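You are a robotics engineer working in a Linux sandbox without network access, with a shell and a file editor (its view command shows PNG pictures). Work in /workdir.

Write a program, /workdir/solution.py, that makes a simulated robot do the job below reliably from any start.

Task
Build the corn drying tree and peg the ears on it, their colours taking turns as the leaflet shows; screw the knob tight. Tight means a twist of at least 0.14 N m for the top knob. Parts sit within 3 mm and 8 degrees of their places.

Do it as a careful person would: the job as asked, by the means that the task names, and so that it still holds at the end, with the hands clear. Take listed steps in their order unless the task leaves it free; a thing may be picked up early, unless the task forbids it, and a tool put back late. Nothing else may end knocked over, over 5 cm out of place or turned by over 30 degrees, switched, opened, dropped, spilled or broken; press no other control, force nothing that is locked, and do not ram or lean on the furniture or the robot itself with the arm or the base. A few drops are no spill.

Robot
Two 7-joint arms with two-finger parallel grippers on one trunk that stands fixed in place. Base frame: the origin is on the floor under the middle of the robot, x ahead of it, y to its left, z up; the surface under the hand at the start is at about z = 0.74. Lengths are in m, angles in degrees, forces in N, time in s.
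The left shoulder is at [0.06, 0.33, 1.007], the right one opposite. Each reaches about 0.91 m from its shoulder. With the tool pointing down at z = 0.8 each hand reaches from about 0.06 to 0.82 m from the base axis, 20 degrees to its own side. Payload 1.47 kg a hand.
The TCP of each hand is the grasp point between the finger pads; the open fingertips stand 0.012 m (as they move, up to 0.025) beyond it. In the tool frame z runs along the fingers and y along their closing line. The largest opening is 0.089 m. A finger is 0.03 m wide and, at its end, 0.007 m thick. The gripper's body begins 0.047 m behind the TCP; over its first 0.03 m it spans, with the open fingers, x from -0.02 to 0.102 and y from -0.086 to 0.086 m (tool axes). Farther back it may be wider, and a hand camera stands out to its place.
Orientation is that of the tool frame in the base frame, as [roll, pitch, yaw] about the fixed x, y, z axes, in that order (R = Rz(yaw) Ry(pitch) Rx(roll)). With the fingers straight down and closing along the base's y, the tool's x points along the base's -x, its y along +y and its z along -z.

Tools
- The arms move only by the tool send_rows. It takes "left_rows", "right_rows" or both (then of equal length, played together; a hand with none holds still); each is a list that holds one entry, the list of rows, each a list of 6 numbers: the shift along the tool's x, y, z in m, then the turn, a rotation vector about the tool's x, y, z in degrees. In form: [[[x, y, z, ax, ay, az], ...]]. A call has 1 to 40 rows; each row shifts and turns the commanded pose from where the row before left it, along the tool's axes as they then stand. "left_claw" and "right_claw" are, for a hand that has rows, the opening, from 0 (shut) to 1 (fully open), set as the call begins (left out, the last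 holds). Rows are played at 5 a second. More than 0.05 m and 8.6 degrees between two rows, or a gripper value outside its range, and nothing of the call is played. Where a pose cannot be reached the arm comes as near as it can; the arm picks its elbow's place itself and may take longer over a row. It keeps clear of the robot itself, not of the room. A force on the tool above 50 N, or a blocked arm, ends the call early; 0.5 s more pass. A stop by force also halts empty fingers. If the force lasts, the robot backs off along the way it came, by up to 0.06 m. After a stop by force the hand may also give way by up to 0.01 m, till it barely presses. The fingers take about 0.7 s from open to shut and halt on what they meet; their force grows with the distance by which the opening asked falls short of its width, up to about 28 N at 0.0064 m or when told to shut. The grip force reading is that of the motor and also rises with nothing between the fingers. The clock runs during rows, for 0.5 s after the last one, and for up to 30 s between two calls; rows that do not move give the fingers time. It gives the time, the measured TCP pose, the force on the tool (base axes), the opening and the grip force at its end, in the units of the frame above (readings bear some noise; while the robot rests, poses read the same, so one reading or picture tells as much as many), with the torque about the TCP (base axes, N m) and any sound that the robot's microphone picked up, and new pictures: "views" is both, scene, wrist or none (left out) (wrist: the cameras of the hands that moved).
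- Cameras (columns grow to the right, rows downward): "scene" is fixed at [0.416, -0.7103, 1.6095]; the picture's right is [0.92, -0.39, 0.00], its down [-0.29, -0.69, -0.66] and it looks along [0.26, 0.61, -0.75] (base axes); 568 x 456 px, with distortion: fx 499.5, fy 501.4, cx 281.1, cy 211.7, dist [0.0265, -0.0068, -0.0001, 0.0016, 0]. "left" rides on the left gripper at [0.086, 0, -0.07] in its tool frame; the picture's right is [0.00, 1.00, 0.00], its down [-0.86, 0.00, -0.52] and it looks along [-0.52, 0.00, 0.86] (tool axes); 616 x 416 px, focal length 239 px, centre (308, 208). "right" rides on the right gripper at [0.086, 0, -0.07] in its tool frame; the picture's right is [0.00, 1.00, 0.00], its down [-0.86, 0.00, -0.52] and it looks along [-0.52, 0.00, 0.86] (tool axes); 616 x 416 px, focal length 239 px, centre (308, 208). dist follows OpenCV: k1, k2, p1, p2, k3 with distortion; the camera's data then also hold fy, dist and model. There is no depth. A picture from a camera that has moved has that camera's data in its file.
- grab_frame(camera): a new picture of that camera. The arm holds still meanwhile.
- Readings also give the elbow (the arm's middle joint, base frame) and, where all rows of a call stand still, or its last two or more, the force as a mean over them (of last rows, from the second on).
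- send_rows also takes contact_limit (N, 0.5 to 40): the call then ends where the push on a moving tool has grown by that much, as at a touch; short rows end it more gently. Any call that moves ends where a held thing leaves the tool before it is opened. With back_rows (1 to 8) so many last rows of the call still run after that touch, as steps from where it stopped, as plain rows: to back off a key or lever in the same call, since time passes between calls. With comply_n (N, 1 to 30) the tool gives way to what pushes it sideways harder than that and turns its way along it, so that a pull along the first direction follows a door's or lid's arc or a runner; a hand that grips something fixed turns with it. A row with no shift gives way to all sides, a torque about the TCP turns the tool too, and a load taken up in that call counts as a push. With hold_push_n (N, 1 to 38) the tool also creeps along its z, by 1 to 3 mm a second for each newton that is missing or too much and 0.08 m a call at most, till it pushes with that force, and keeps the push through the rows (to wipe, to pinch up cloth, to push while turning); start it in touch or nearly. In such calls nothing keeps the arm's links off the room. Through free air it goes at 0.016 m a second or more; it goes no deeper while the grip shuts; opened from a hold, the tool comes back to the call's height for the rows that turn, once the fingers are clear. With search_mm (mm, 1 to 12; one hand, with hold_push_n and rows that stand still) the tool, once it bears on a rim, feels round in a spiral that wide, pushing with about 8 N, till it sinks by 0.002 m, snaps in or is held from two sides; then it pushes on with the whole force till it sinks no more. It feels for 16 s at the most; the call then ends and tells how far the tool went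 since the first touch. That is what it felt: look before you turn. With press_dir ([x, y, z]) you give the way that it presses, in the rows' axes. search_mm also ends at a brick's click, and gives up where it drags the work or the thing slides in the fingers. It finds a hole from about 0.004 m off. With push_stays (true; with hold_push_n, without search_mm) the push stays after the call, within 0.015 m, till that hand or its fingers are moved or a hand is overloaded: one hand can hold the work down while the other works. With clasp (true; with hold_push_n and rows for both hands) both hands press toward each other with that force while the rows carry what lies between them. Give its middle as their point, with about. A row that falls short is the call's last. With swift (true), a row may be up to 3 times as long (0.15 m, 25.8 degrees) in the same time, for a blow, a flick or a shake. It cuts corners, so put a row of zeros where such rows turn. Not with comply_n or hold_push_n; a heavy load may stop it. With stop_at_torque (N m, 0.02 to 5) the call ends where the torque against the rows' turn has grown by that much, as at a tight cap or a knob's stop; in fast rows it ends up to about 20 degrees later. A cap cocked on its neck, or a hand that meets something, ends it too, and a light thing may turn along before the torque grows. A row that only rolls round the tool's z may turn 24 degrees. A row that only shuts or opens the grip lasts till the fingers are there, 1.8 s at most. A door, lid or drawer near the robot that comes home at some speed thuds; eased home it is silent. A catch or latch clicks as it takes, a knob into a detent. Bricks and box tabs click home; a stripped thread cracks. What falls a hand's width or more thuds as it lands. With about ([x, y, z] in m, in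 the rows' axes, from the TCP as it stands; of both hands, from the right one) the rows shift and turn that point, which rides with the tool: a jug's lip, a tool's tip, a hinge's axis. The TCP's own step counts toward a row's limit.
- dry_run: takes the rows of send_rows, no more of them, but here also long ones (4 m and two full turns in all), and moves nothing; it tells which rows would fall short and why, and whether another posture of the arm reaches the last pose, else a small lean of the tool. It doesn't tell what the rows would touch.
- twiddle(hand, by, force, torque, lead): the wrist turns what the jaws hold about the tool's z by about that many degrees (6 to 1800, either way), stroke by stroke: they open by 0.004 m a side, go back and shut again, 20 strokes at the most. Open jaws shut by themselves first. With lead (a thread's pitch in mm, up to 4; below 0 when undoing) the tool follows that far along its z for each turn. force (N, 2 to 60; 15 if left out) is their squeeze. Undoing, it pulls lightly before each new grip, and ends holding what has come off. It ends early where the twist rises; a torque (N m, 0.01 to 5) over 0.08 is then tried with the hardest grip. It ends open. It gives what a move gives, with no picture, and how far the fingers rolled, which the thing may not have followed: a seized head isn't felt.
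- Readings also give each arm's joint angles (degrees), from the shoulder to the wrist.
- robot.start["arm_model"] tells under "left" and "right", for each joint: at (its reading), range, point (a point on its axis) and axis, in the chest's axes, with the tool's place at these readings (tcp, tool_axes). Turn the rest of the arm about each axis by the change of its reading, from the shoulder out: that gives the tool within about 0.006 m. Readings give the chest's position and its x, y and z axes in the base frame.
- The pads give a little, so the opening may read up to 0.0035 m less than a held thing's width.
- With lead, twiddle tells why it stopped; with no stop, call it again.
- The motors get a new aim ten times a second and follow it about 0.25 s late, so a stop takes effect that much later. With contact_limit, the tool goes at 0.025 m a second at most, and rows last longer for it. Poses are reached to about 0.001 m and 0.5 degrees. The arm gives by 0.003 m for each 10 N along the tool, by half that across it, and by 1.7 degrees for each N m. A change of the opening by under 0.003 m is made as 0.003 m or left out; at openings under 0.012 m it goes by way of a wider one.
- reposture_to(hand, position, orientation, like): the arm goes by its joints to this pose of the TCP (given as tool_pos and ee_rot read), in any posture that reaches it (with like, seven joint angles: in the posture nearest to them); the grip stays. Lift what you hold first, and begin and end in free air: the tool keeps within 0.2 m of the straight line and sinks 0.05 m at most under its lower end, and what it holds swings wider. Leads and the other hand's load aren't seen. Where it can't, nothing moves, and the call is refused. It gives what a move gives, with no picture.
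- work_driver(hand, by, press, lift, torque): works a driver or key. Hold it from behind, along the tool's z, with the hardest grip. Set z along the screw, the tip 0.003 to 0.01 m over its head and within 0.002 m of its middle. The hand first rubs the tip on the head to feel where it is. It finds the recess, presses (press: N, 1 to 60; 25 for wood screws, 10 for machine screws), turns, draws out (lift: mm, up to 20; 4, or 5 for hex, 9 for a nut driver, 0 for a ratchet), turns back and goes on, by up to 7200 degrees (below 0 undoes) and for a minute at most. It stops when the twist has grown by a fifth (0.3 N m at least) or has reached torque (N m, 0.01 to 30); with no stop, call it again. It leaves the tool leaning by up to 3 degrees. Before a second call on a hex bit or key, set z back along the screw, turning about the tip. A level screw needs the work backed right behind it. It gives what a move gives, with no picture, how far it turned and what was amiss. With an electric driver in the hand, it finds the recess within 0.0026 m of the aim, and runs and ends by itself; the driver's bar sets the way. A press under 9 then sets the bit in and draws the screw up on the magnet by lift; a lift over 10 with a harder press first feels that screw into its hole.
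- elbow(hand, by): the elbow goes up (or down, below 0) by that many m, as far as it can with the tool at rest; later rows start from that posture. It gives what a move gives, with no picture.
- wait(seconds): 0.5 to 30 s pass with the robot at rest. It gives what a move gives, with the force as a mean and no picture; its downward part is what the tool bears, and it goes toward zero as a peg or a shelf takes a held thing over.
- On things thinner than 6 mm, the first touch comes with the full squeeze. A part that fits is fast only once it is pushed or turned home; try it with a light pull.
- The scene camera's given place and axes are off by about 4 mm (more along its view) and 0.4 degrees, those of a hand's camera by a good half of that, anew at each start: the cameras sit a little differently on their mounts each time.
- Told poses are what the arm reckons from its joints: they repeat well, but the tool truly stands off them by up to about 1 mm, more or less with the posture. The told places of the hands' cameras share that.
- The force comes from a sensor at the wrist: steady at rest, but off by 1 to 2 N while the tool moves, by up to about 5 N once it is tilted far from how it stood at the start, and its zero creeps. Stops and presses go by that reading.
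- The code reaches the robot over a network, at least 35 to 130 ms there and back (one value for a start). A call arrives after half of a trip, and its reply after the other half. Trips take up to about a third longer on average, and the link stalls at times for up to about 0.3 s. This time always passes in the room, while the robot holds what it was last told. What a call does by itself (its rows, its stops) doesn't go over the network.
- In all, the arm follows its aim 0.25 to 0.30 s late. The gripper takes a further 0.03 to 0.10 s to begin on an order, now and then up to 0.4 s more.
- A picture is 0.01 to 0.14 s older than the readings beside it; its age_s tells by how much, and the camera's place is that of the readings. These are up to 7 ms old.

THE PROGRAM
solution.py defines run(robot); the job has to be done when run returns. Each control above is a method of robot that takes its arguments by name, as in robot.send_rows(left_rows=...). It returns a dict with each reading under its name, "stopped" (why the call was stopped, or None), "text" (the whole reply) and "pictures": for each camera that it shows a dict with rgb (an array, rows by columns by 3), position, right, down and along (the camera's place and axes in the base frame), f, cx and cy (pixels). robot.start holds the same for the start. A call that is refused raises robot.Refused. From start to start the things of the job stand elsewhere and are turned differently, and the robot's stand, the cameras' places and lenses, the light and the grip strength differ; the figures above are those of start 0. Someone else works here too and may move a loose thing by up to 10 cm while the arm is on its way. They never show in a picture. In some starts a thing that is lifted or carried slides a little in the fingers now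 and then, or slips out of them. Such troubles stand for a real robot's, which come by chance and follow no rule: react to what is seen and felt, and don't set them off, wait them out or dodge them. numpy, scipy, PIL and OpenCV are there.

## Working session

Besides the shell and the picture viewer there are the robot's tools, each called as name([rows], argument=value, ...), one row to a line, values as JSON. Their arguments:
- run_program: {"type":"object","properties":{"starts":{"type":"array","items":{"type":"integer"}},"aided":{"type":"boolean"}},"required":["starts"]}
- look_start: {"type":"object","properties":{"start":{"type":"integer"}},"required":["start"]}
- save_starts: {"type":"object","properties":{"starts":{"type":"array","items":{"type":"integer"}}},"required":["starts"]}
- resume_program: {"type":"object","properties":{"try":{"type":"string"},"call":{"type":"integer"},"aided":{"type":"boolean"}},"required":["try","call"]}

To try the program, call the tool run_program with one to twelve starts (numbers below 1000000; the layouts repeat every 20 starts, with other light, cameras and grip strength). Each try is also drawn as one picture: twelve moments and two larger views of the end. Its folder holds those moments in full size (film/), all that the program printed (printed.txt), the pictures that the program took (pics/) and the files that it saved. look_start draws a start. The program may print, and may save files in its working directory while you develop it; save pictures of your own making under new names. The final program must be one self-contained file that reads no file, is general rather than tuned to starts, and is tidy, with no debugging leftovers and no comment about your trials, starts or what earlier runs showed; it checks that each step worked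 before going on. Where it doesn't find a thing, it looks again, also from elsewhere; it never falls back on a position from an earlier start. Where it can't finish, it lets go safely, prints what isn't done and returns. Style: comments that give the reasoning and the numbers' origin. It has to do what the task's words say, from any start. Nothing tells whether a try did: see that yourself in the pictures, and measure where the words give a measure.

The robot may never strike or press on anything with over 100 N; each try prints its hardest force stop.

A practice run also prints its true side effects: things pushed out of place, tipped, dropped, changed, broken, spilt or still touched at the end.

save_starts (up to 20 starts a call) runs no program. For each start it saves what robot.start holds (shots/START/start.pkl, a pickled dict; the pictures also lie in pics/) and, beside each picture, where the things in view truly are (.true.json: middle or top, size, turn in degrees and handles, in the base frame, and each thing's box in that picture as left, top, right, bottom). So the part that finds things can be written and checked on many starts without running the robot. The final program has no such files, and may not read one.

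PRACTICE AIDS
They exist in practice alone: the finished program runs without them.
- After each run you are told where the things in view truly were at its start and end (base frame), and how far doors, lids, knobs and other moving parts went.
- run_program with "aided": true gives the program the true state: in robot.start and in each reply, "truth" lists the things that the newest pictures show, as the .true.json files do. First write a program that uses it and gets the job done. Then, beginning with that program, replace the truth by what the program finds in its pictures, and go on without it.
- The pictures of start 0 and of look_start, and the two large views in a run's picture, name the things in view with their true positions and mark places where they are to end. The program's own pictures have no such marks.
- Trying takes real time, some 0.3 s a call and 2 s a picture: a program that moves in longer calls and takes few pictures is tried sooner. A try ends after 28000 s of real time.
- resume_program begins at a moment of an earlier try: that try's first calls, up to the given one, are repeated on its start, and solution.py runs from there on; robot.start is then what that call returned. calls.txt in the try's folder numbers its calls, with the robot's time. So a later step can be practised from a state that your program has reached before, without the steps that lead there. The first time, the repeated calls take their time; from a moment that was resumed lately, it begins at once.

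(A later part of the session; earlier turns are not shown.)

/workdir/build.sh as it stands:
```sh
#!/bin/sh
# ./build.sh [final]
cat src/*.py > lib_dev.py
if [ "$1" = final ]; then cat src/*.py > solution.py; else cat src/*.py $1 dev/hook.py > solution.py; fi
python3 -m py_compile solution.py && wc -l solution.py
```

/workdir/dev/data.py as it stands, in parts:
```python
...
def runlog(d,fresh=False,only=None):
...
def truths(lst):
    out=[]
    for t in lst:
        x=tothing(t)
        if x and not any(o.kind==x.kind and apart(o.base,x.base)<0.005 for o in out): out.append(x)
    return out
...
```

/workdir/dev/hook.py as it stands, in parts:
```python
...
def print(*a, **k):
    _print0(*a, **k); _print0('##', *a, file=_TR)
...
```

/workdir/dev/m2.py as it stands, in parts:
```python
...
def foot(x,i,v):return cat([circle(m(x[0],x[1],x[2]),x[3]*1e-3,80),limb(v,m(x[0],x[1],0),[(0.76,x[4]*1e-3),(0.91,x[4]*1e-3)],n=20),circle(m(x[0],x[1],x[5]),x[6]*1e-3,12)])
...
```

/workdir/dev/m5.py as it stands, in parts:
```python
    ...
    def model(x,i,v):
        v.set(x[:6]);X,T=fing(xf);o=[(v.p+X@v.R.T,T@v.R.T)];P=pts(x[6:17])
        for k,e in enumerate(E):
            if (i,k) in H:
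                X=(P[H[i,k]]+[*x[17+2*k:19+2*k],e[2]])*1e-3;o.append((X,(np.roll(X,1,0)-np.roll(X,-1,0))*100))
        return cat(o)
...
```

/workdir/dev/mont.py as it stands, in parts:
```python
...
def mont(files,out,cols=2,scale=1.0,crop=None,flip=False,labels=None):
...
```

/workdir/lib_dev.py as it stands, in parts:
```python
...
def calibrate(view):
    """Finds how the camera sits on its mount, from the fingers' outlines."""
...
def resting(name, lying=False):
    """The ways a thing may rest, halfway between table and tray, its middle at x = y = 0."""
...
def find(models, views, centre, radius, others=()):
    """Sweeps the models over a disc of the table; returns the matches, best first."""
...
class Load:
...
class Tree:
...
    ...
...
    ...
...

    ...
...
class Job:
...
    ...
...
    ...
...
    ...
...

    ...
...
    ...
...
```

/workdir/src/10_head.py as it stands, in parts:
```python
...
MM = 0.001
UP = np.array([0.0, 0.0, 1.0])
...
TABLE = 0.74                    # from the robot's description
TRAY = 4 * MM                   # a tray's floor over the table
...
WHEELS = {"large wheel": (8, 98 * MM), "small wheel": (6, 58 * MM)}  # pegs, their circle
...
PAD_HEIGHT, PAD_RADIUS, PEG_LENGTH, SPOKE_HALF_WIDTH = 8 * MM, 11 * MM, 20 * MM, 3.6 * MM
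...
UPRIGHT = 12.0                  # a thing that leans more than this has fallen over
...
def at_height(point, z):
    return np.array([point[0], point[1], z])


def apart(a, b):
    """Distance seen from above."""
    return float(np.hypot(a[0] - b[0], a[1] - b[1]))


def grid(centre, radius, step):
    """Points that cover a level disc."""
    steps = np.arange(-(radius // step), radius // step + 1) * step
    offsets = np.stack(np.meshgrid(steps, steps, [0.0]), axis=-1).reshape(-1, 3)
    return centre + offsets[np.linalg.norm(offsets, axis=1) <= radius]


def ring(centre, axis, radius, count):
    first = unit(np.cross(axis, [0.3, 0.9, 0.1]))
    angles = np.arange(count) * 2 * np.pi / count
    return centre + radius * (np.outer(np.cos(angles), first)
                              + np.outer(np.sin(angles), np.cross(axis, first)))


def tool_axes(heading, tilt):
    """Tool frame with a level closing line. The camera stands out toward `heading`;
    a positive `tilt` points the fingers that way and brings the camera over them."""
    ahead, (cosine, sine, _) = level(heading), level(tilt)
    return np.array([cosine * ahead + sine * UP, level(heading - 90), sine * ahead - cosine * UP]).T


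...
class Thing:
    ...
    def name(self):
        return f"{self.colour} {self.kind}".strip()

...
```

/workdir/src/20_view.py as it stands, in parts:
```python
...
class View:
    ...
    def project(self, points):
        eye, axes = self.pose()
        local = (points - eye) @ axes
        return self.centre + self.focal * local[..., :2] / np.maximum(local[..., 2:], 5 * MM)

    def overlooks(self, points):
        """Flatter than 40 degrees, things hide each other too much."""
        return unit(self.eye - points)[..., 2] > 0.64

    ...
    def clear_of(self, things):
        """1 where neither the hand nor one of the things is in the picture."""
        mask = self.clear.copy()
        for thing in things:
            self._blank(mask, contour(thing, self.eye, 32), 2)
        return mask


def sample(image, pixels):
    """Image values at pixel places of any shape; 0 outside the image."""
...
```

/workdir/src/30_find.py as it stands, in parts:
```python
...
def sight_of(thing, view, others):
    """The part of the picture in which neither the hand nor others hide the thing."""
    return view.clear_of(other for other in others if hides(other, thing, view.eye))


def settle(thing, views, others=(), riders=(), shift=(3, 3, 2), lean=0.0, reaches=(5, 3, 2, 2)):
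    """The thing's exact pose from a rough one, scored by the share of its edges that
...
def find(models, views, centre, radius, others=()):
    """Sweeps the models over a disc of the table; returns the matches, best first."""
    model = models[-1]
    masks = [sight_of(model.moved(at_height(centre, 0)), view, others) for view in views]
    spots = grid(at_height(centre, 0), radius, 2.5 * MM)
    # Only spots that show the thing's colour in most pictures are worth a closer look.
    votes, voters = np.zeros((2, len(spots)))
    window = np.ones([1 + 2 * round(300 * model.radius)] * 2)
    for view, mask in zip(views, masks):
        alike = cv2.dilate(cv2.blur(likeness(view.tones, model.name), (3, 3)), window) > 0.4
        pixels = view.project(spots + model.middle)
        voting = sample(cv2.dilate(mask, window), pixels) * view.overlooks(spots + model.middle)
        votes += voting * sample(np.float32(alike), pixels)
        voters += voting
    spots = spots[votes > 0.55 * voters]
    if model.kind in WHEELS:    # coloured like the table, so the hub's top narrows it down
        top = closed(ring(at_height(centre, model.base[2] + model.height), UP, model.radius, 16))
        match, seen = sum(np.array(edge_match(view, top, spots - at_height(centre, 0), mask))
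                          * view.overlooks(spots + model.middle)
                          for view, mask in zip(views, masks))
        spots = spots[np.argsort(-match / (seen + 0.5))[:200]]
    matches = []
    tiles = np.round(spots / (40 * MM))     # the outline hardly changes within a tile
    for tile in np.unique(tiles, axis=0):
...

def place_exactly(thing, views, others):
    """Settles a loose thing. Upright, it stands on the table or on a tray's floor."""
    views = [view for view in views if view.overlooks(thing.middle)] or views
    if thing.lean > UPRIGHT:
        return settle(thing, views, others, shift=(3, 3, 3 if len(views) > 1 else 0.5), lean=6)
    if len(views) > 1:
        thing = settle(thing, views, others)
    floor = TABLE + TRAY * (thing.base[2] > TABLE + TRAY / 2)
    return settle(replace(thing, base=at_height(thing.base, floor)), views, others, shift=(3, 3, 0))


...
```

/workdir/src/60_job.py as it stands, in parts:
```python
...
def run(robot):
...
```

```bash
def not_bare(views, spots):
    """Those of the spots on the table at which its wood does not show."""
    votes, voters = np.zeros((2, len(spots)))
    for view in views:
        pixels = view.project(spots)
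        voting = sample(view.clear, pixels) * view.overlooks(spots)
        votes += voting * (np.abs(sample(view.tones, pixels)[:, 1:]) < 0.2).all(axis=1)
        voters += voting
    return spots[votes <= 0.3 * voters]


EOF
python3 - <<'EOF'
s=open('/workdir/src/10_head.py').read()
s=s.replace("from scipy import ndimage\n","from scipy.spatial import KDTree\n")
s=s.replace('''
# ---------------------------------------------------------------------------
# The hand,''','''SEEN = 0.33                     # support from which a match counts; chance gives about 0.2

# ---------------------------------------------------------------------------
# The hand,''')
s=s.replace("import itertools\n","import itertools\nfrom collections import Counter\n")
open('/workdir/src/10_head.py','w').write(s)
s=open('/workdir/src/40_arm.py').read()
s=s.replace('''        self.view = None
        self._read(robot.start)
''','''        self.view = self.load = None
        self._read(robot.start)
        calibrate(self.view)
''')
s=s.replace('''    def feel_to(self, place, heading, tilt, limit, **options):
        """Goes slowly and stops at a push of `limit` N; returns whether it got there."""
        return self.play(self.rows_through([(place, heading, tilt)], 5 * MM),
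                         contact_limit=limit, **options)
''','''    def feel(self, *poses, limit):
        """Goes slowly and stops at a push of `limit` N; returns whether it got there."""
        return self.play(self.rows_through(poses, 5 * MM), contact_limit=limit)

    def shifted(self, shift):
        return self.aim + shift, self.heading, self.tilt
''')
open('/workdir/src/40_arm.py','w').write(s)
EOF
cat > src/50_plan.py <<'EOF'
# ---------------------------------------------------------------------------
# Choosing grips and ways
# ---------------------------------------------------------------------------
OVER_ALL = TABLE + 80 * MM      # clears whatever stands loose on the table or a tray
# Fingertips over an upright thing's underside: over the ear tray's 10 mm pegs, a
# wheel's spokes, and the tray's rim where the thing is tall enough.
TIP_HEIGHTS = {"ear": 13 * MM, "short spacer": 5 * MM, "long spacer": 22 * MM, "washer": 1.5 * MM,
               "knob": 6.5 * MM, "large wheel": 10 * MM, "small wheel": 10 * MM}
# What goes far down the rod is held aslant, so that the rod passes in front of the
# palm. The knob is turned about the tool's axis. Else a tilt only adds reach.
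TILTS = {"short spacer": (40,), "large wheel": (40,), "long spacer": (40,), "knob": (0,),
         "washer": (0, 12, 24), "small wheel": (0, 12, 24, 36), "ear": (0, 12, 24, 34)}
LOWEST_ON_ROD = ROD_TOP - 0.1   # for the TCP; lower down the rod meets the camera


@dataclass
class Load:
    """A thing in the fingers, as it stood with the tool at `place` and `axes`."""
    thing: Thing
    place: np.ndarray
    axes: np.ndarray

    def at(self, place, axes):
        return self.thing.moved(place - self.place, axes @ self.axes.T, self.place)

    def pose_for(self, seat, heading):
        """The tool pose that brings the thing into the seat."""
        x, _, z = self.thing.axis @ self.axes
        tilt = bearing([-z, x]) - bearing([seat.axis[2], seat.axis @ level(heading)])
        offset = (self.thing.base - self.place) @ self.axes
        return seat.base - tool_axes(heading, tilt) @ offset, heading, tilt


@dataclass
class Target:
    """Where a thing is to go: its `seat`, and the length of rod or peg above that."""
    seat: Thing
    pin: float = 0.0

    @property
    def on_rod(self):
        return self.pin > 0 and self.seat.kind != "ear"

    def poses(self, load, heading):
        """The pose from which the camera sees the pin's tip, and the pose to let go in."""
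        place, heading, tilt = load.pose_for(self.seat, heading)
        if not self.on_rod:
            return (place + 75 * MM * UP, heading, tilt), (place, heading, tilt)
        return ((place + (self.pin + 28 * MM) * UP, heading, tilt),
                (at_height(place, max(place[2], LOWEST_ON_ROD)), heading, tilt))


def opening_for(thing):
    return 2 * thing.radius + 13 * MM


def lift_needed(pose, opening, points, margin, load=None):
    """How far the hand and its load would have to rise to be over all the points
    that lie under them, or within `margin` of that. 0 if they are clear."""
    place, axes = pose[0], tool_axes(*pose[1:])
    lift = 0.0
    if load:
        held = load.at(place, axes)
        own = held.surface()
        under = (np.hypot(*(points - held.middle).T[:2])
                 < np.hypot(*(own - held.middle).T[:2]).max() + margin)
        lift = (np.max(points[under, 2] + margin, initial=OVER_ALL)
                - min(held.base[2], own[:, 2].min()))
    points = (points - place) @ axes
    points = points[(np.abs(points[:, 1]) < 0.11) & (np.abs(points[:, 0]) < 0.25)]
    # Where the plumb line through each point enters and leaves each box of the hand.
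    faces = ((hand_boxes(opening) + [[-margin], [margin]])[:, :, :, None] - points.T)
    faces /= axes[2][:, None] + 1e-9
    enters, leaves = faces.min(axis=1).max(axis=1), faces.max(axis=1).min(axis=1)
    return max(lift, np.max(-enters[enters < leaves], initial=0.0))


def easiest(arm, choices, opening, points):
    """Of (extra cost, high pose, low pose), the choice with the most room for the hand
    and the easiest posture, as (cost, high pose, low pose); None if there is none."""
    possible = []
    for extra, high, low in choices:
        if arm.reaches(*low) and arm.reaches(*high):
            span, bend, roll = arm.posture(*high)
            strain = (roll / 110) ** 2 + max(span - 0.6, 0) / 0.04 + max(35 - bend, 0) / 20
            possible.append((extra + strain + abs(low[2]) / 100, high, low))
    chosen = None
    for cost, high, low in sorted(possible, key=lambda choice: choice[0]):
        for margin in (12 * MM, 8 * MM, 5 * MM, 3 * MM, 1.5 * MM):
            total = cost + 6 * MM / margin
            if chosen and total >= chosen[0]:
                break
            if lift_needed(low, opening, points, margin) <= 0:
                chosen = total, high, low
    return chosen


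def headings_at(arm, place, step, first=0.0):
    """Headings `first` + n * `step`, within the full turn that the wrist has there."""
    outward = arm.outward(place)
    return outward + wrap(first + np.arange(0, 360, step) - outward)


def grasps(arm, thing, tilt):
    """Ways to take the thing with that tilt, for `easiest`."""
    if thing.lean > UPRIGHT:    # across its middle, the camera toward its underside
        tips = thing.middle[2] - thing.radius + 4 * MM
        headings = headings_at(arm, thing.middle, 180, bearing(thing.axis))
    else:                       # a hub has twelve flats, the first 15 degrees off a spoke
        tips = thing.base[2] + TIP_HEIGHTS[thing.kind]
        step = {"small wheel": 30, "large wheel": 15}.get(thing.kind, 10)
        headings = headings_at(arm, thing.middle, step, thing.yaw + 15)
    return [(0.0, *((at_height(thing.middle, z + finger_drop(tilt)), heading, tilt)
                    for z in (max(OVER_ALL, tips + 63 * MM), tips))) for heading in headings]


def placing(arm, load, target, points):
    """The easiest way to bring the load to the target."""
    seat, step, first = target.seat, 10, 0.0
    if seat.kind == "small wheel" and target.on_rod:
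        # The leaflet lines a spoke up with a yellow ear's; that recurs every 30 degrees.
        step, first = 30, bearing(load.axes[:, 1]) + 90 + seat.yaw - load.thing.yaw
    if target.pin:      # the fingers are meant to come close to what is right under the seat
        points = points[(points[:, 2] > seat.base[2] + MM)
                        | (np.hypot(*(points - seat.base).T[:2]) > 20 * MM)]
    choices = [(0.0, *target.poses(load, heading))
               for heading in headings_at(arm, seat.base, step, first)]
    return easiest(arm, choices, opening_for(seat), points)


def way_over(start, end, opening, points, load):
    """The lowest way between two poses that keeps 12 mm from all the points."""
    start, end = np.r_[start], np.r_[end]
    count = 2 + int(max(apart(start, end) / (10 * MM), np.linalg.norm((end - start)[3:]) / 5))
    way = np.linspace(start, end, count)
    corners = []
    for index, values in enumerate(way):
        values[2] = max(values[2], OVER_ALL + finger_drop(values[4]))
        values[2] += lift_needed((values[:3], *values[3:]), opening, points, 12 * MM, load)
        # Like a string drawn over the heights: corners that lie under it drop out.
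        while len(corners) > 1 and way[corners[-1], 2] < 0.5 * MM + np.interp(
                corners[-1], [corners[-2], index], way[[corners[-2], index], 2]):
            corners.pop()
        corners.append(index)
    return [(values[:3], *values[3:]) for values in (*way[corners], end)]


EOF
cat > src/60_job.py <<'EOF'
# ---------------------------------------------------------------------------
# The tree
# ---------------------------------------------------------------------------
# The leaflet's steps as (part, None) or (wheel, peg). The large wheel is loose while
# it is filled and tips under a one-sided load, so its ears go on in opposite pairs.
STEPS = [("short spacer", None), ("large wheel", None),
         *(("large wheel", peg) for peg in (0, 4, 2, 6, 1, 5, 3, 7)),
         ("long spacer", None), ("small wheel", None), ("washer", None), ("knob", None),
         *(("small wheel", peg) for peg in (0, 2, 4, 1, 3, 5))]
KNOB_STEP = ("knob", None)
FOUND = 0.5         # share of a thing's edges that a true fit finds at the least


class Tree:
    """The foot, and what has been put on it."""

    def __init__(self, foot):
        self.foot, self.wheels, self.done = foot, {}, []

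    def target(self, step):
        kind, peg = step
        if peg is not None:
            wheel = self.target((kind, None)).seat
            colour = EAR_COLOURS[kind][peg % 2]
            return Target(Thing("ear", wheel.pads()[peg], wheel.axis, colour=colour), PEG_LENGTH)
        seat = Thing(kind, at_height(self.foot.base, TABLE + SEATS[kind]),
                     yaw=self.wheels.get("large wheel", self.foot).yaw)
        return Target(self.wheels.get(kind, seat), ROD_TOP - seat.base[2])

    def things(self):
        return [self.foot, replace(self.foot, kind="rod"),
                *(self.target(step).seat for step in self.done)]

    def riders(self, wheel):
        """The ears and bare pegs of a wheel in that pose."""
        return [Thing("ear", pad, wheel.axis, colour=EAR_COLOURS[wheel.kind][peg % 2])
                if (wheel.kind, peg) in self.done else Thing("peg", pad, wheel.axis)
                for peg, pad in enumerate(wheel.pads())]

    def shift_to(self, place):
        shift = at_height(place - self.foot.base, 0)
        self.foot = self.foot.moved(shift)
        self.wheels = {kind: wheel.moved(shift) for kind, wheel in self.wheels.items()}

    def track(self, views, others):
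        """Refits the tree by its top wheel or its foot; False if it isn't there."""
        if not self.wheels:
            fit = settle(self.foot, views, [*others, *self.things()[2:]], shift=(3, 3, 0))
        else:
            wheel = list(self.wheels.values())[-1]
            wheel = replace(wheel, base=at_height(wheel.base, TABLE + SEATS[wheel.kind]))
            fit = settle(wheel, views, [*others, *self.things()], self.riders(wheel),
                         shift=(1.5, 1.5, 0.3), lean=2, reaches=(7, 5, 3, 2, 2))
        if fit.score < FOUND:
            return False
        self.shift_to(fit.middle)
        if self.wheels:
            self.wheels[fit.kind] = fit
        return True

    def locate(self, views, others):
        """Like `track`, but also finds a tree that someone has moved or turned."""
        views = [view for view in views if view.overlooks(self.foot.base)] or views
        if self.track(views, others):
            return True
        for foot in find(resting("foot"), views, self.foot.base, 0.16, others)[:1]:
            self.shift_to(foot.base)
        masks = [sight_of(self.foot, view, others) for view in views]

        def rating(wheel):
            ears = [rider for rider in self.riders(wheel) if rider.kind == "ear"]
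            return sum(support(thing, views, masks)[0] for thing in (wheel, *ears))

        for kind, wheel in self.wheels.items():
            spin = max(range(-180, 180, 3), key=lambda spin, wheel=wheel:
                       rating(replace(wheel, yaw=wheel.yaw + spin)) - abs(spin) / 2000)
            self.wheels[kind] = replace(wheel, yaw=wheel.yaw + spin)
        return self.track(views, others)

    def shows(self, step, views):
        """Whether the pictures show that step's thing in its seat."""
        seat, others = self.target(step).seat, self.things()
        views = [view for view in views if view.overlooks(seat.base)] or views
        masks = [sight_of(seat, view, others[2:]) for view in views]
        if seat.kind in WHEELS and seat.kind not in self.wheels:
            seat = max((replace(seat, yaw=model.yaw) for model in resting(seat.kind)),
                       key=lambda wheel: support(wheel, views, masks)[0])
        fit = settle(seat, views, others[2:], shift=(1.5, 1.5, 1), lean=2)
        there = (fit.score > FOUND and support(fit, views, masks)[0] > SEEN
                 and np.linalg.norm(fit.middle - seat.middle) < 4 * MM)
        if there and seat.kind in WHEELS:
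            self.wheels[seat.kind] = fit
        return there


# ---------------------------------------------------------------------------
# The job
# ---------------------------------------------------------------------------
MIDDLE, SEARCH_RADIUS = np.array([0.6, 0.0, TABLE]), 0.65   # all that the arms can reach
# Poses of the left hand, mirrored for the right: together the viewpoints show each
# spot of the table from several sides.
VIEWPOINTS = [(0.54, 0.07, 10), (0.66, 0.3, 20), (0.4, 0.28, 5)]    # x, y, tilt
REST, REST_HEIGHT = (0.34, 0.36), 1.03
THREAD_PITCH = 1.25             # mm, that of an M8 rod
THREAD_START = 8 * MM           # the knob stands so far over its seat before it is turned
TWIST = 0.23                    # N m: the 0.14 asked for, and more for the wrist sensor's error
TRIES = 6


class Job:
    """The two arms, and what is known of the table."""

    def __init__(self, robot):
        self.robot = robot
        self.arms = [Arm(robot, "left"), Arm(robot, "right")]
        self.tree = None
        self.loose = []             # what is still on the table
        self.scenery = np.zeros((0, 3))
        self.covered = None         # the spots of the table that are not bare wood
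        self.homes = []             # flat places on the trays
        self.tight = False

    # ----- looking

    def steps_left(self):
        return [step for step in STEPS if not self.tree or step not in self.tree.done]

    def look_around(self, heading):
        views = []
        for arm in sorted(self.arms, key=lambda arm: abs(arm.place[1])):
            for x, y, tilt in VIEWPOINTS:
                place = np.array([x, arm.sign * y, REST_HEIGHT])
                self.travel(arm, (place, arm.sign * heading, tilt), FULL_OPENING, look=True)
                views.append(arm.view)
        return views

    def survey(self):
        """Finds the tree and all that is still to go on it; what is missing is looked
        for again from other sides."""
        for heading in (0, -50, 35):
            views = self.look_around(heading)
            if not self.tree:
                for foot in find(resting("foot"), views, MIDDLE, SEARCH_RADIUS)[:1]:
                    self.tree = Tree(foot)
            found = self.tree and self.tree.locate(views, [])
            if found and self.take_stock(views):
                break
        if not found:
            raise Trouble("the foot is not to be seen")
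        if not self.covered:
            self.map_table(views)
        return views

    def take_stock(self, views):
        """Lists the loose things; returns whether all are there."""
        wanted = Counter(self.tree.target(step).seat.name for step in self.steps_left())
        built = self.tree.things()
        matches, doubtful = [], wanted
        for lying in (False, True):     # only what isn't seen standing is sought lying
            for name in doubtful:
                matches += find(resting(name, lying), views, MIDDLE, SEARCH_RADIUS, built)
            matches = distinct(matches)
            doubtful = wanted - Counter(match.name for match in matches if match.score > 0.5)
        stock = [match for name, count in wanted.items()
                 for match in [match for match in matches if match.name == name][:count]]
        self.loose = [place_exactly(thing, views, stock + built) for thing in stock]
        self.loose = [thing for thing in self.loose if thing.score > FOUND]
        return len(self.loose) == wanted.total()

    def map_table(self, views):
        spots = not_bare(views, grid(MIDDLE, SEARCH_RADIUS, 5 * MM))
        beside_foot = np.hypot(*(spots - self.tree.foot.base).T[:2]) > self.tree.foot.radius + 9 * MM
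        self.covered = KDTree(spots[beside_foot, :2])
        self.homes = [thing for thing in self.loose if thing.kind != "ear"]
        # The leaflet leans back on its stand, from 0.12 m behind the farther wheel on.
        wheels = [thing.base for thing in self.homes if thing.kind in WHEELS]
        for x, y, _ in sorted(wheels, key=lambda base: base[0])[-1:]:
            self.scenery = np.array([(x + 0.11 + rise / 2, y + aside, TABLE + rise)
                                     for rise in np.arange(0.02, 0.25, 0.03)
                                     for aside in np.arange(-0.24, 0.34, 0.03)])

    def obstacles(self, but=None):
        things = self.loose + (self.tree.things() if self.tree else [])
        return np.vstack([self.scenery, *(thing.surface() for thing in things if thing is not but)])

    # ----- moving

    def travel(self, arm, pose, opening=None, look=False):
        """Takes the hand over everything to the pose, with the other one out of the way."""
        self.rest(self.arms[arm is self.arms[0]])
        self.go(arm, pose, opening, look)

    def go(self, arm, pose, opening=None, look=False):
        way = way_over(arm.shifted(0), pose, max(opening or 0, arm.opening), self.obstacles(),
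                       arm.load)
        arm.move(*way, opening=opening, look=look)

    def rest(self, arm):
        place = np.array([REST[0], arm.sign * REST[1], REST_HEIGHT])
        if apart(arm.place, place) > 0.02:
            self.go(arm, (place, 0, 0))

    # ----- handling

    def plan(self, things, target):
        """The easiest way to bring one of the things to the target with one grip,
        as (cost, arm, thing, high pose, low pose); None if there is none."""
        plans = []
        for thing, arm in itertools.product(things, self.arms):
            points = self.obstacles(but=thing)
            for tilt in TILTS[thing.kind] if thing.lean <= UPRIGHT else range(-20, 61, 10):
                grasp = easiest(arm, grasps(arm, thing, tilt), opening_for(thing), points)
                if grasp:
                    cost, high, low = grasp
                    put = placing(arm, Load(thing, low[0], tool_axes(*low[1:])), target, points)
                    if put:
                        cost += put[0] + apart(arm.place, thing.base) - 2 * arm.sign * thing.base[1]
                        plans.append((cost, arm, thing, high, low))
        return min(plans, key=lambda plan: plan[0], default=None)

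    def free_spots(self, thing):
        """Flat places with room around them to stand the thing on, nearest first."""
        spots = [home.base for home in self.homes
                 if thing.kind not in WHEELS or home.kind == thing.kind]
        if thing.kind not in WHEELS:
            spots += [spot for spot in grid(MIDDLE, 0.45, 25 * MM)
                      if self.covered.query(spot[:2])[0] > 30 * MM]
        others = KDTree(self.obstacles(but=thing)[:, :2])
        spots = [spot for spot in spots if others.query(spot[:2])[0] > 38 * MM]
        spots.sort(key=lambda spot: apart(spot, thing.middle) + apart(spot, self.tree.foot.base))
        return [Target(replace(thing, base=spot, axis=UP)) for spot in spots]

    def pick(self, arm, thing, high, low):
        """Looks at the thing from close by and grips it."""
        self.travel(arm, high, opening_for(thing), look=True)
        others = [other for other in self.loose + self.tree.things() if other is not thing]
        seen = place_exactly(thing, [arm.view], others)
        if (seen.score < FOUND
                or support(seen, [arm.view], [sight_of(seen, arm.view, others)])[0] < SEEN):
            raise Trouble(f"the {thing.name} is no longer where it was")
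        shift = seen.middle - thing.middle
        arm.feel((high[0] + shift - 5 * MM * UP, *high[1:]), (low[0] + shift, *low[1:]), limit=4)
        if arm.place[2] > (low[0] + shift)[2] + 6 * MM:
            raise Trouble(f"the fingers met something beside the {thing.name}")
        arm.set_opening(0)
        # The pads give by up to 3.5 mm, and an ear is slimmer toward its tip.
        if not -5 * MM < arm.opening - 2 * thing.radius < 3 * MM:
            arm.set_opening(opening_for(thing))
            raise Trouble(f"the fingers did not close on the {thing.name}")
        closing = arm.axes[:, 1]    # along this line the fingers have centred it
        arm.load = Load(seen.moved(closing * ((arm.place - seen.middle) @ closing)),
                        arm.place, arm.axes)
        self.loose.remove(thing)

    def look_at_load(self, arm):
        """Finds how the thing sits in the fingers now."""
        view, name = arm.view, arm.load.thing.name
        if arm.opening < arm.load.thing.radius:
            raise Trouble(f"the {name} slipped out of the fingers")
        held = follow(arm.load.at(view.tool_place, view.tool_axes), view)
        if held.score > FOUND:
            arm.load = Load(held, view.tool_place, view.tool_axes)
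        return held

    def line_up(self, arm, target_now):
        """Holds the load over its target till both are seen where they are taken to be;
        returns the pose to let go in."""
        for _ in range(4):
            choice = placing(arm, arm.load, target_now(), self.obstacles())
            if not choice:
                break
            _, high, planned = choice
            self.travel(arm, high, look=True)
            held = self.look_at_load(arm)
            if target_now().pin and not self.tree.locate([arm.view], [held, *self.loose]):
                raise Trouble("the tree is not where it was")
            low = target_now().poses(arm.load, high[1])[1]
            if apart(low[0], planned[0]) < 6 * MM and abs(low[2] - planned[2]) < 6:
                return low
        raise Trouble(f"the {arm.load.thing.name} cannot be put in place with this grip")

    def lower(self, arm, target, pose):
        """Feels the load down its pin; returns whether it came to its seat."""
        seat, (place, heading, tilt) = target.seat, pose
        home = arm.load.pose_for(seat, heading)[0]
        arm.move((home + (target.pin + 7 * MM) * seat.axis, heading, tilt), step=15 * MM)
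        # Aim past the seat, to feel it: a loose wheel first tips by up to 10 mm.
        past = 0 if place[2] > home[2] + MM else 12 * MM
        near = 5 * MM + THREAD_START * (target.on_rod and seat.kind == "knob") * 0.7
        for limit in (3, 5, 7):     # each stop lets the bore's chamfer shift the hand
            arm.feel(arm.shifted(-((arm.aim - place) @ seat.axis + past) * seat.axis), limit=limit)
            if arm.opening < seat.radius:
                raise Trouble(f"the {seat.name} slipped out of the fingers")
            if (arm.place - place) @ seat.axis < near:
                return True
        return False

    def put(self, arm, target_now):
        """Brings the load to the target and lets go of it."""
        for _ in range(3):
            pose = self.line_up(arm, target_now)
            if self.lower(arm, target_now(), pose):
                thing, arm.load = arm.load.at(arm.place, arm.axes), None
                arm.set_opening(opening_for(thing))
                return thing
            arm.move(target_now().poses(arm.load, arm.heading)[0], step=10 * MM)
        raise Trouble(f"the {arm.load.thing.name} does not go down to its seat")

    def withdraw(self, arm, thing, look=False):
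        """Lifts the open fingers straight off the thing, and off the rod."""
        top = thing.base[2] + thing.height
        if apart(thing.base, self.tree.foot.base) < 20 * MM:
            top = max(top, ROD_TOP)
        rise = top + 20 * MM + finger_drop(arm.tilt) - arm.aim[2]
        arm.move(arm.shifted(max(rise, 0) * UP), step=20 * MM, look=look)

    def set_down(self, arm, target):
        thing = self.put(arm, lambda: target)
        self.withdraw(arm, thing)
        self.loose.append(replace(thing, base=at_height(thing.base, target.seat.base[2]), axis=UP))

    def stand_within_reach(self, things, target):
        """Stands one of the things where it can be taken to the target from."""
        for thing in things:
            for spot in self.free_spots(thing)[:40]:
                plan = self.plan([thing], spot)
                if plan and self.plan([spot.seat], target):
                    self.pick(*plan[1:])
                    self.set_down(plan[1], spot)
                    return
        raise Trouble(f"no {target.seat.name} can be taken" if things
                      else f"no {target.seat.name} is to be seen")

    def do(self, step):
        """Puts that step's thing on the tree and sees that it sits there."""
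        if not self.tree.wheels:
            self.make_room()
        target = self.tree.target(step)
        for _ in range(3):
            things = [thing for thing in self.loose if thing.name == target.seat.name]
            plan = self.plan([thing for thing in things if thing.lean <= UPRIGHT], target)
            if plan:
                break
            self.stand_within_reach(things, target)
        else:
            raise Trouble(f"no {target.seat.name} can be brought to the tree")
        arm = plan[1]
        self.pick(*plan[1:])
        thing = self.put(arm, lambda: self.tree.target(step))
        if step == KNOB_STEP:
            self.tighten(arm)
        self.withdraw(arm, thing, look=True)
        if thing.kind == "ear":     # the wheel has tipped under it
            self.tree.track([arm.view], [thing, *self.loose])
        if not self.tree.shows(step, [arm.view]):
            raise Trouble(f"the {thing.name} is not seen in its seat")
        self.tree.done.append(step)

    def make_room(self):
        """Slides the foot to where the arms reach all pegs and the large wheel is clear
        of the loose things. It is too heavy to carry."""
        foot = self.tree.foot
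        left, right = self.arms

        def drawback(spot):
            # Far pegs need the left arm's stretch; the hand needs 40 mm beside the wheel.
            return (max(apart(spot, left.shoulder) - 0.7, 0)
                    + max(apart(spot, right.shoulder) - 0.68, 0)
                    + max(0, *(0.15 - apart(spot, thing.middle) for thing in self.loose)))

        def room(spot):
            return self.covered.query(np.linspace(foot.base, spot, 6)[1:, :2], k=[3])[0].min()

        if drawback(foot.base) < 12 * MM:
            return
        spots = [spot for spot in grid(foot.base, 0.15, 5 * MM) if room(spot) > foot.radius + 2 * MM]
        spot = min([foot.base, *spots], key=lambda spot: 5 * drawback(spot) + apart(spot, foot.base))
        if drawback(foot.base) - drawback(spot) < 10 * MM:
            return
        # Held low and eased upward, the foot slides without tipping.
        rod = Thing("rod", at_height(foot.base, LOWEST_ON_ROD))
        shift, opening = spot - foot.base, 40 * MM
        points = np.vstack([self.obstacles(), self.obstacles() - shift])
        for arm in (right, left):
            high = at_height(rod.base, ROD_TOP + 50 * MM)
            choices = [(0.0, (high, heading, 40), (rod.base, heading, 40))
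                       for heading in headings_at(arm, rod.base, 10)
                       if arm.reaches(rod.base + shift, heading, 40)]
            choice = easiest(arm, choices, opening, points[points[:, 2] < OVER_ALL])
            if choice:
                break
        else:
            return
        self.travel(arm, choice[1], opening, look=True)
        if not self.tree.locate([arm.view], self.loose) or apart(self.tree.foot.base, foot.base) > 5 * MM:
            raise Trouble("the foot is no longer where it was")
        pose = choice[2][1:]
        arm.move((at_height(self.tree.foot.base, ROD_TOP + 10 * MM), *pose), step=20 * MM)
        arm.feel((at_height(self.tree.foot.base, LOWEST_ON_ROD), *pose), limit=4)
        arm.set_opening(0)
        slide = [arm.shifted(2 * MM * UP), arm.shifted(shift + 2 * MM * UP), arm.shifted(shift)]
        arm.play(arm.rows_through(slide, 6 * MM))
        arm.set_opening(opening)
        self.tree.shift_to(arm.place)
        self.withdraw(arm, self.tree.foot, look=True)
        if not self.tree.locate([arm.view], self.loose):
            raise Trouble("the foot did not come along")

    def tighten(self, arm):
        """Screws the knob down till the wrist feels the twist."""
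        arm.move((at_height(self.tree.foot.base, arm.aim[2]), arm.heading, 0), step=5 * MM)
        for _ in range(6):
            arm.command("twiddle", by=720, lead=THREAD_PITCH, torque=TWIST)
            if arm.reply["stopped"]:
                self.tight = True
                return
        raise Trouble("the knob does not get tight")

    def let_go(self):
        """Leaves both hands empty and clear, with what they held stood on the table."""
        for arm in self.arms:
            if arm.load and arm.opening < arm.load.thing.radius:
                arm.load = None
            if arm.load:
                held = arm.load.at(arm.place, arm.axes)
                spots = (spot for spot in self.free_spots(held)
                         if placing(arm, arm.load, spot, self.obstacles()))
                for spot in itertools.islice(spots, 1):
                    self.set_down(arm, spot)

    def insist(self, step):
        """Does the step; after a mishap takes stock and tries again."""
        for attempt in range(TRIES):
            try:
                if attempt or not self.tree:
                    self.let_go()
                    views = self.survey()
                    if attempt and self.tree.shows(step, views):
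                        self.tree.done.append(step)
                        return True
                self.do(step)
                return True
            except (Trouble, self.robot.Refused) as trouble:
                print(f"Mishap: {trouble}")
        return False

    def work(self):
        for step in STEPS:
            # The tree can be finished with an ear short, but not without a part.
            if not self.insist(step) and step[1] is None:
                break
        self.let_go()
        for arm in sorted(self.arms, key=lambda arm: -arm.place[0]):
            self.rest(arm)
        print("Not done:", self.steps_left()) if self.steps_left() else print("Done.")


def run(robot):
    Job(robot).work()
EOF
./build.sh && python3 --version && python3 dev/t2.py 2>&1 | tail -3
```

```text
1416 solution.py
Python 3.13.15
    ends = np.array([start, end]) * MM + [0, view.opening / 2, finger_advance(view.opening)]
                                             ^^^^^^^^^^^^
AttributeError: 'list' object has no attribute 'opening'
```

```bash
cd /workdir && wc -l src/* && cat > dev/t8.py <<'EOF'
from data import *
class R:
    Refused=Exception
for st in (23,27,29,36):
    V=runlog(f'006_start{st}',fresh=True)
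    for i in(0,1): calibrate(V[i])
    r=R();r.start=pickle.load(open(f'shots/{st%20}/start.pkl','rb'));j=Job(r);views=V[2:8];t0=time.time()
    j.tree=Tree(find(resting('foot'),views,MIDDLE,SEARCH_RADIUS)[0]);print(st,j.tree.locate(views,[]),j.tree.foot.base,j.take_stock(views),round(time.time()-t0,1));j.map_table(views)
    print(' '.join(f'{t.name[:3]}:{t.base[2]:.3f}/{t.score:.2f}' for t in j.loose))
    if st==29:j.tree.shift_to(np.array([0.60,-0.115,0]))
    if st==36:j.tree.shift_to(np.array([0.65,-0.03,0]))
    for step in STEPS:
        t0=time.time();tg=j.tree.target(step);p=j.plan([t for t in j.loose if t.name==tg.seat.name],tg)
        if p:
            c,a,t,hi,lo=p;put=placing(a,Load(t,lo[0],tool_axes(*lo[1:])),tg,j.obstacles(t));j.loose.remove(t)
            print(f'  {tg.seat.name[:7]} {a.side[0]} c{c:.1f} h{lo[1]:.0f} t{lo[2]} ->h{put[2][1]:.0f} c{put[0]:.1f} {time.time()-t0:.1f}s',end=' |')
        else: print('  NONE',step,end=' |')
        if tg.seat.kind in WHEELS:j.tree.wheels[tg.seat.kind]=tg.seat
        j.tree.done.append(step)
    print()
EOF
python3 dev/t8.py
```

```text
  223 src/10_head.py
  233 src/20_view.py
  182 src/30_find.py
  135 src/40_arm.py
  147 src/50_plan.py
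  459 src/60_job.py
 1379 total
23 True [0.503 0.069 0.74 ] True 13.9
sho:0.740/0.81 lar:0.744/0.81 yel:0.744/0.93 yel:0.740/0.96 yel:0.740/0.92 yel:0.744/0.99 red:0.740/0.98 red:0.744/0.98 red:0.744/0.99 red:0.744/0.98 lon:0.740/0.98 sma:0.744/0.75 was:0.740/0.94 kno:0.744/0.91 pur:0.744/0.93 pur:0.744/0.92 pur:0.744/0.98 cre:0.744/0.93 cre:0.744/0.84 cre:0.740/0.91
  short s r c5.5 h-5 t40 ->h80 c3.0 0.2s |  large w r c4.9 h60 t40 ->h80 c3.0 0.2s |  yellow  l c0.1 h15 t0 ->h-30 c0.5 0.8s |  yellow  l c0.3 h45 t0 ->h-40 c0.5 0.7s |  yellow  l c0.4 h5 t0 ->h-20 c0.5 0.4s |  yellow  l c0.7 h-15 t0 ->h-40 c0.5 0.4s |  red ear l c0.2 h45 t0 ->h-20 c0.5 1.2s |  red ear l c0.3 h15 t0 ->h-40 c0.5 0.9s |  red ear l c0.7 h-35 t0 ->h0 c0.6 0.8s |  red ear l c0.9 h-15 t0 ->h10 c0.7 0.3s |  long sp r c5.2 h-5 t40 ->h80 c2.9 0.3s |  small w r c0.8 h15 t0 ->h45 c0.5 0.1s |  washer r c1.2 h55 t0 ->h40 c0.5 0.3s |  knob l c1.1 h-55 t0 ->h-30 c0.5 0.1s |  purple  l c0.4 h5 t0 ->h-30 c0.5 1.2s |  purple  l c0.7 h35 t0 ->h-30 c0.5 0.9s |  purple  l c1.0 h-35 t0 ->h-90 c0.7 0.8s |  cream e l c0.9 h45 t0 ->h-20 c1.2 1.7s |  cream e l c1.1 h5 t0 ->h-60 c1.3 1.2s |  cream e l c1.9 h15 t0 ->h-60 c1.3 0.9s |
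27 True [0.562 0.094 0.74 ] True 14.4
sho:0.744/0.99 lar:0.744/0.83 yel:0.744/0.90 yel:0.744/0.95 yel:0.740/0.91 yel:0.744/0.89 red:0.744/0.84 red:0.744/0.86 red:0.744/0.96 red:0.740/0.98 lon:0.740/0.97 sma:0.744/0.85 was:0.740/0.91 kno:0.744/0.83 pur:0.744/0.92 pur:0.740/0.98 pur:0.744/0.82 cre:0.744/0.94 cre:0.740/0.81 cre:0.744/0.70
  short s r c5.2 h-5 t40 ->h80 c2.9 0.2s |  large w r c4.8 h60 t40 ->h80 c2.9 0.2s |  yellow  l c0.3 h5 t0 ->h-20 c0.5 0.7s |  yellow  l c0.5 h5 t0 ->h-30 c0.5 0.7s |  yellow  l c0.6 h15 t12 ->h-20 c0.6 0.4s |  yellow  l c0.7 h-35 t0 ->h-30 c0.5 0.2s |  red ear l c0.2 h25 t0 ->h-20 c0.5 0.8s |  red ear l c0.4 h5 t0 ->h-40 c0.5 0.7s |  red ear l c0.5 h-5 t0 ->h0 c0.5 0.5s |  red ear l c1.0 h15 t0 ->h10 c0.6 0.3s |  long sp r c5.1 h85 t40 ->h80 c2.9 0.4s |  small w r c1.0 h15 t12 ->h45 c0.6 0.1s |  washer l c1.5 h-45 t0 ->h-30 c0.5 0.2s |  knob l c5.6 h-145 t0 ->h-30 c0.5 0.4s |  purple  l c0.2 h25 t0 ->h-20 c0.5 0.6s |  purple  l c0.5 h5 t0 ->h-30 c0.5 0.4s |  purple  l c1.1 h35 t0 ->h-90 c0.8 0.4s |  cream e l c0.8 h-15 t12 ->h-30 c0.9 1.3s |  cream e l c1.0 h5 t0 ->h-0 c1.3 1.1s |  cream e l c1.9 h45 t0 ->h0 c1.3 0.6s |
29 True [ 0.681 -0.177  0.74 ] True 16.1
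sho:0.744/0.98 lar:0.744/0.95 yel:0.744/0.95 yel:0.744/0.63 yel:0.740/0.80 yel:0.744/0.94 red:0.744/0.77 red:0.740/0.79 red:0.744/0.72 red:0.744/0.89 lon:0.744/0.91 sma:0.740/0.93 was:0.744/0.94 kno:0.744/0.92 pur:0.740/0.91 pur:0.744/0.89 pur:0.744/0.78 cre:0.744/0.70 cre:0.744/0.79 cre:0.744/0.80
  short s r c5.2 h-45 t40 ->h60 c3.0 0.2s |  large w r c4.4 h41 t40 ->h60 c3.0 0.1s |  yellow  r c1.8 h35 t0 ->h20 c0.8 0.8s |  yellow  l c0.7 h-5 t0 ->h-50 c0.5 0.5s |  yellow  l c1.2 h-15 t12 ->h-50 c0.7 0.4s |  yellow  l c1.9 h5 t24 ->h-40 c0.8 0.2s |  red ear l c1.3 h-65 t12 ->h-30 c0.7 2.0s |  red ear l c1.5 h-65 t12 ->h-50 c0.6 1.7s |  red ear l c0.9 h-55 t0 ->h-0 c0.6 1.4s |  red ear r c2.2 h55 t0 ->h10 c0.5 1.0s |  long sp r c4.7 h65 t40 ->h60 c2.9 0.3s |  small w r c0.6 h-19 t0 ->h15 c0.5 0.1s |  washer r c1.2 h75 t0 ->h20 c0.5 0.3s |  knob r c1.2 h75 t0 ->h20 c0.5 0.1s |  purple  r c1.5 h45 t0 ->h20 c0.6 0.7s |  purple  l c1.0 h-25 t0 ->h-40 c0.8 0.4s |  purple  l c1.9 h5 t24 ->h-30 c1.0 0.2s |  cream e l c1.5 h5 t12 ->h-30 c1.0 1.7s |  cream e l c1.8 h-65 t12 ->h-80 c1.0 1.5s |  cream e r c2.1 h15 t12 ->h30 c0.9 0.6s |
36 True [ 0.731 -0.081  0.74 ] True 15.9
sho:0.740/0.69 lar:0.744/0.96 yel:0.740/0.73 yel:0.744/0.83 yel:0.744/0.78 yel:0.740/0.77 red:0.744/0.87 red:0.744/0.77 red:0.740/0.86 red:0.744/0.88 lon:0.744/0.94 sma:0.744/0.93 was:0.744/0.93 kno:0.744/0.65 pur:0.740/0.88 pur:0.744/0.73 pur:0.740/0.86 cre:0.740/0.73 cre:0.744/0.80 cre:0.744/0.76
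  short s r c5.2 h-55 t40 ->h-10 c2.9 0.1s |  large w r c4.5 h45 t40 ->h-10 c2.9 0.1s |  yellow  l c2.2 h-25 t24 ->h-30 c1.3 0.8s |  yellow  l c0.7 h-5 t0 ->h-40 c0.5 0.6s |  yellow  l c0.8 h-25 t0 ->h-20 c0.5 0.5s |  yellow  l c1.6 h15 t24 ->h-40 c0.7 0.1s |  red ear l c1.2 h-5 t12 ->h-20 c0.8 0.9s |  red ear l c1.0 h-5 t0 ->h-40 c0.9 0.8s |  red ear l c0.8 h-25 t0 ->h-0 c0.6 0.7s |  red ear l c2.8 h-55 t24 ->h-20 c1.7 0.3s |  long sp r c4.7 h-35 t40 ->h60 c2.8 0.2s |  small w r c1.0 h-15 t12 ->h15 c0.6 0.1s |  washer r c1.8 h-25 t12 ->h30 c0.6 0.3s |  knob r c2.5 h115 t0 ->h30 c1.1 0.2s |  purple  l c1.4 h5 t24 ->h-20 c0.8 0.6s |  purple  l c0.6 h5 t0 ->h-30 c0.7 0.5s |  purple  l c1.7 h15 t12 ->h-30 c1.0 0.3s |  cream e l c1.1 h-5 t12 ->h-30 c0.9 0.7s |  cream e l c1.5 h-5 t0 ->h-60 c1.5 0.6s |  cream e l c2.5 h-45 t24 ->h-30 c1.4 0.2s |
```

```bash
cd /workdir && python3 - <<'EOF'
s=open('src/30_find.py').read()
old=s[s.index("def place_exactly"):]
new='''def wood_votes(views, masks, spots):
    """For each spot of the table: in how many pictures it shows wood, and shows at all."""
    votes = np.zeros((2, len(spots)))
    for view, mask in zip(views, masks):
        pixels = view.project(spots)
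        voting = sample(mask, pixels) * (len(views) == 1 or view.overlooks(spots))
        votes += voting * (np.abs(sample(view.tones, pixels)[:, 1:]) < 0.2).all(axis=1), voting
    return votes


def place_exactly(thing, views, others):
    """Settles a loose thing. What shows around it tells whether it stands in a tray."""
    views = [view for view in views if view.overlooks(thing.middle)] or views
    if thing.lean > UPRIGHT:
        return settle(thing, views, others, shift=(3, 3, 3 if len(views) > 1 else 0.5), lean=6)
    radius = WHEELS[thing.kind][1] + PAD_RADIUS if thing.kind in WHEELS else thing.radius
    around = ring(at_height(thing.base, TABLE + TRAY / 2), UP, radius + 3 * MM, 40)
    masks = [view.clear_of([thing]) * sight_of(thing, view, others) for view in views]
    wood, seen = wood_votes(views, masks, around).sum(axis=1)
    floor = TABLE if wood > 0.45 * seen else TABLE + TRAY
    return settle(replace(thing, base=at_height(thing.base, floor)), views, others, shift=(3, 3, 0))


'''
s=s.replace(old,new);open('src/30_find.py','w').write(s)
s=open('src/60_job.py').read()
s=s.replace('''        spots = not_bare(views, grid(MIDDLE, SEARCH_RADIUS, 5 * MM))
''','''        spots = grid(MIDDLE, SEARCH_RADIUS, 5 * MM)
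        wood, seen = wood_votes(views, [view.clear for view in views], spots)
        spots = spots[wood <= 0.3 * seen]
''');open('src/60_job.py','w').write(s)
EOF
cat > dev/t9.py <<'EOF'
from data import *
import cProfile,pstats
class R:
    Refused=Exception
ims=[]
for st in (23,27,29,36):
    V=runlog(f'006_start{st}',fresh=True)
    for i in(0,1): calibrate(V[i])
    T=truths([t for v in V[:8] for t in v.e['truth']])
    r=R();r.start=pickle.load(open(f'shots/{st%20}/start.pkl','rb'));j=Job(r);views=V[2:8];t0=time.time()
    j.tree=Tree(find(resting('foot'),views,MIDDLE,SEARCH_RADIUS)[0]);j.tree.locate(views,[])
    if st==23: cProfile.run('j.take_stock(views)','/tmp/p');pstats.Stats('/tmp/p').sort_stats('tottime').print_stats(8)
    else: j.take_stock(views)
    j.map_table(views)
    print([(t.name,t.base[2],u.base[2]) for t in j.loose for u in T if apart(t.base,u.base)<0.008 and abs(t.base[2]-u.base[2])>0.002],[t.base[2] for t in j.loose if t.kind!='ear'])
    im=np.zeros((260,260,3),np.uint8);p=j.covered.data;im[np.clip(((1.25-p[:,0])/0.005).round().astype(int),0,259),np.clip(((0.65-p[:,1])/0.005).round().astype(int),0,259)]=255;ims.append(im)
mont(ims,'v/a.png',4,1.6)
EOF
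python3 dev/t9.py | grep -v '^$' | cut -c1-170
```

```text
Thu Dec 31 09:33:32 2026    /tmp/p
         7135882 function calls (7135838 primitive calls) in 14.285 seconds
   Ordered by: internal time
   List reduced from 246 to 8 due to restriction <8>
   ncalls  tottime  percall  cumtime  percall filename:lineno(function)
    21867    2.197    0.000    2.511    0.000 /workdir/lib_dev.py:257(project)
   110769    1.550    0.000    1.550    0.000 {method 'reduce' of 'numpy.ufunc' objects}
    19420    0.822    0.000    0.822    0.000 {remap}
     4676    0.680    0.000    4.434    0.001 /workdir/lib_dev.py:503(edge_match)
     9237    0.654    0.000    2.942    0.000 /workdir/lib_dev.py:315(contour)
       10    0.413    0.041   12.493    1.249 /workdir/lib_dev.py:570(find)
[] [np.float64(0.744), np.float64(0.744), np.float64(0.744), np.float64(0.744), np.float64(0.744), np.float64(0.744)]
[] [np.float64(0.744), np.float64(0.744), np.float64(0.744), np.float64(0.744), np.float64(0.744), np.float64(0.744)]
[] [np.float64(0.744), np.float64(0.744), np.float64(0.744), np.float64(0.744), np.float64(0.744), np.float64(0.744)]
[] [np.float64(0.744), np.float64(0.744), np.float64(0.744), np.float64(0.744), np.float64(0.744), np.float64(0.744)]
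```

View /workdir/v/a.png

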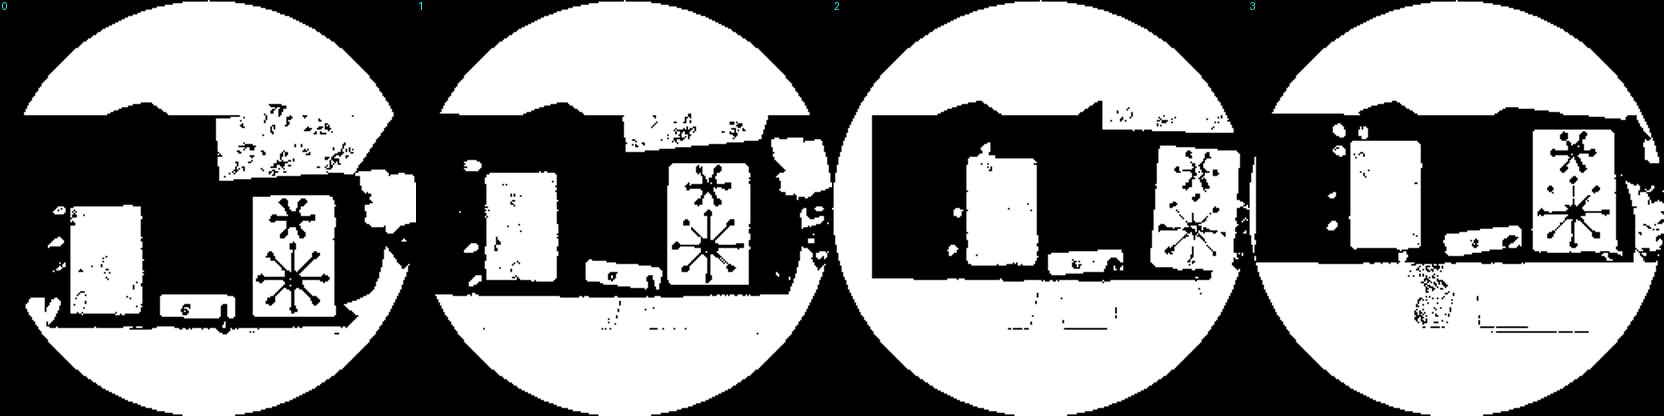

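```bash
cd /workdir && python3 - <<'EOF'
s=open('src/30_find.py').read()
s=s.replace('''(3, 3)), window) > 0.4''','''(5, 5)), window)''').replace("sample(np.float32(alike), pixels)","sample(alike, pixels)")
s=s.replace('''    spots = spots[votes > 0.55 * voters]
    if model.kind in WHEELS:''','''    rating = votes / (voters + 0.1)
    spots = spots[np.argsort(-rating)[:np.count_nonzero(rating > 0.35)]]
    if model.kind not in WHEELS:
        spots = spots[:round(14 * (model.radius / MM) ** 2)]
    else:''')
open('src/30_find.py','w').write(s)
EOF
python3 dev/t9.py | grep -v '^$' | cut -c1-100 | sed -n '2p;14,20p'; ./build.sh
```

```text
         10676783 function calls (10676739 primitive calls) in 18.841 seconds
[('long spacer', np.float64(0.7478190600691714), np.float64(0.744))] [np.float64(0.744), np.float64(
[] [np.float64(0.744), np.float64(0.744), np.float64(0.744), np.float64(0.744), np.float64(0.744), n
[] [np.float64(0.744), np.float64(0.744), np.float64(0.744), np.float64(0.744), np.float64(0.744)]
[] [np.float64(0.744), np.float64(0.744), np.float64(0.744), np.float64(0.744), np.float64(0.744), n
1422 solution.py
```

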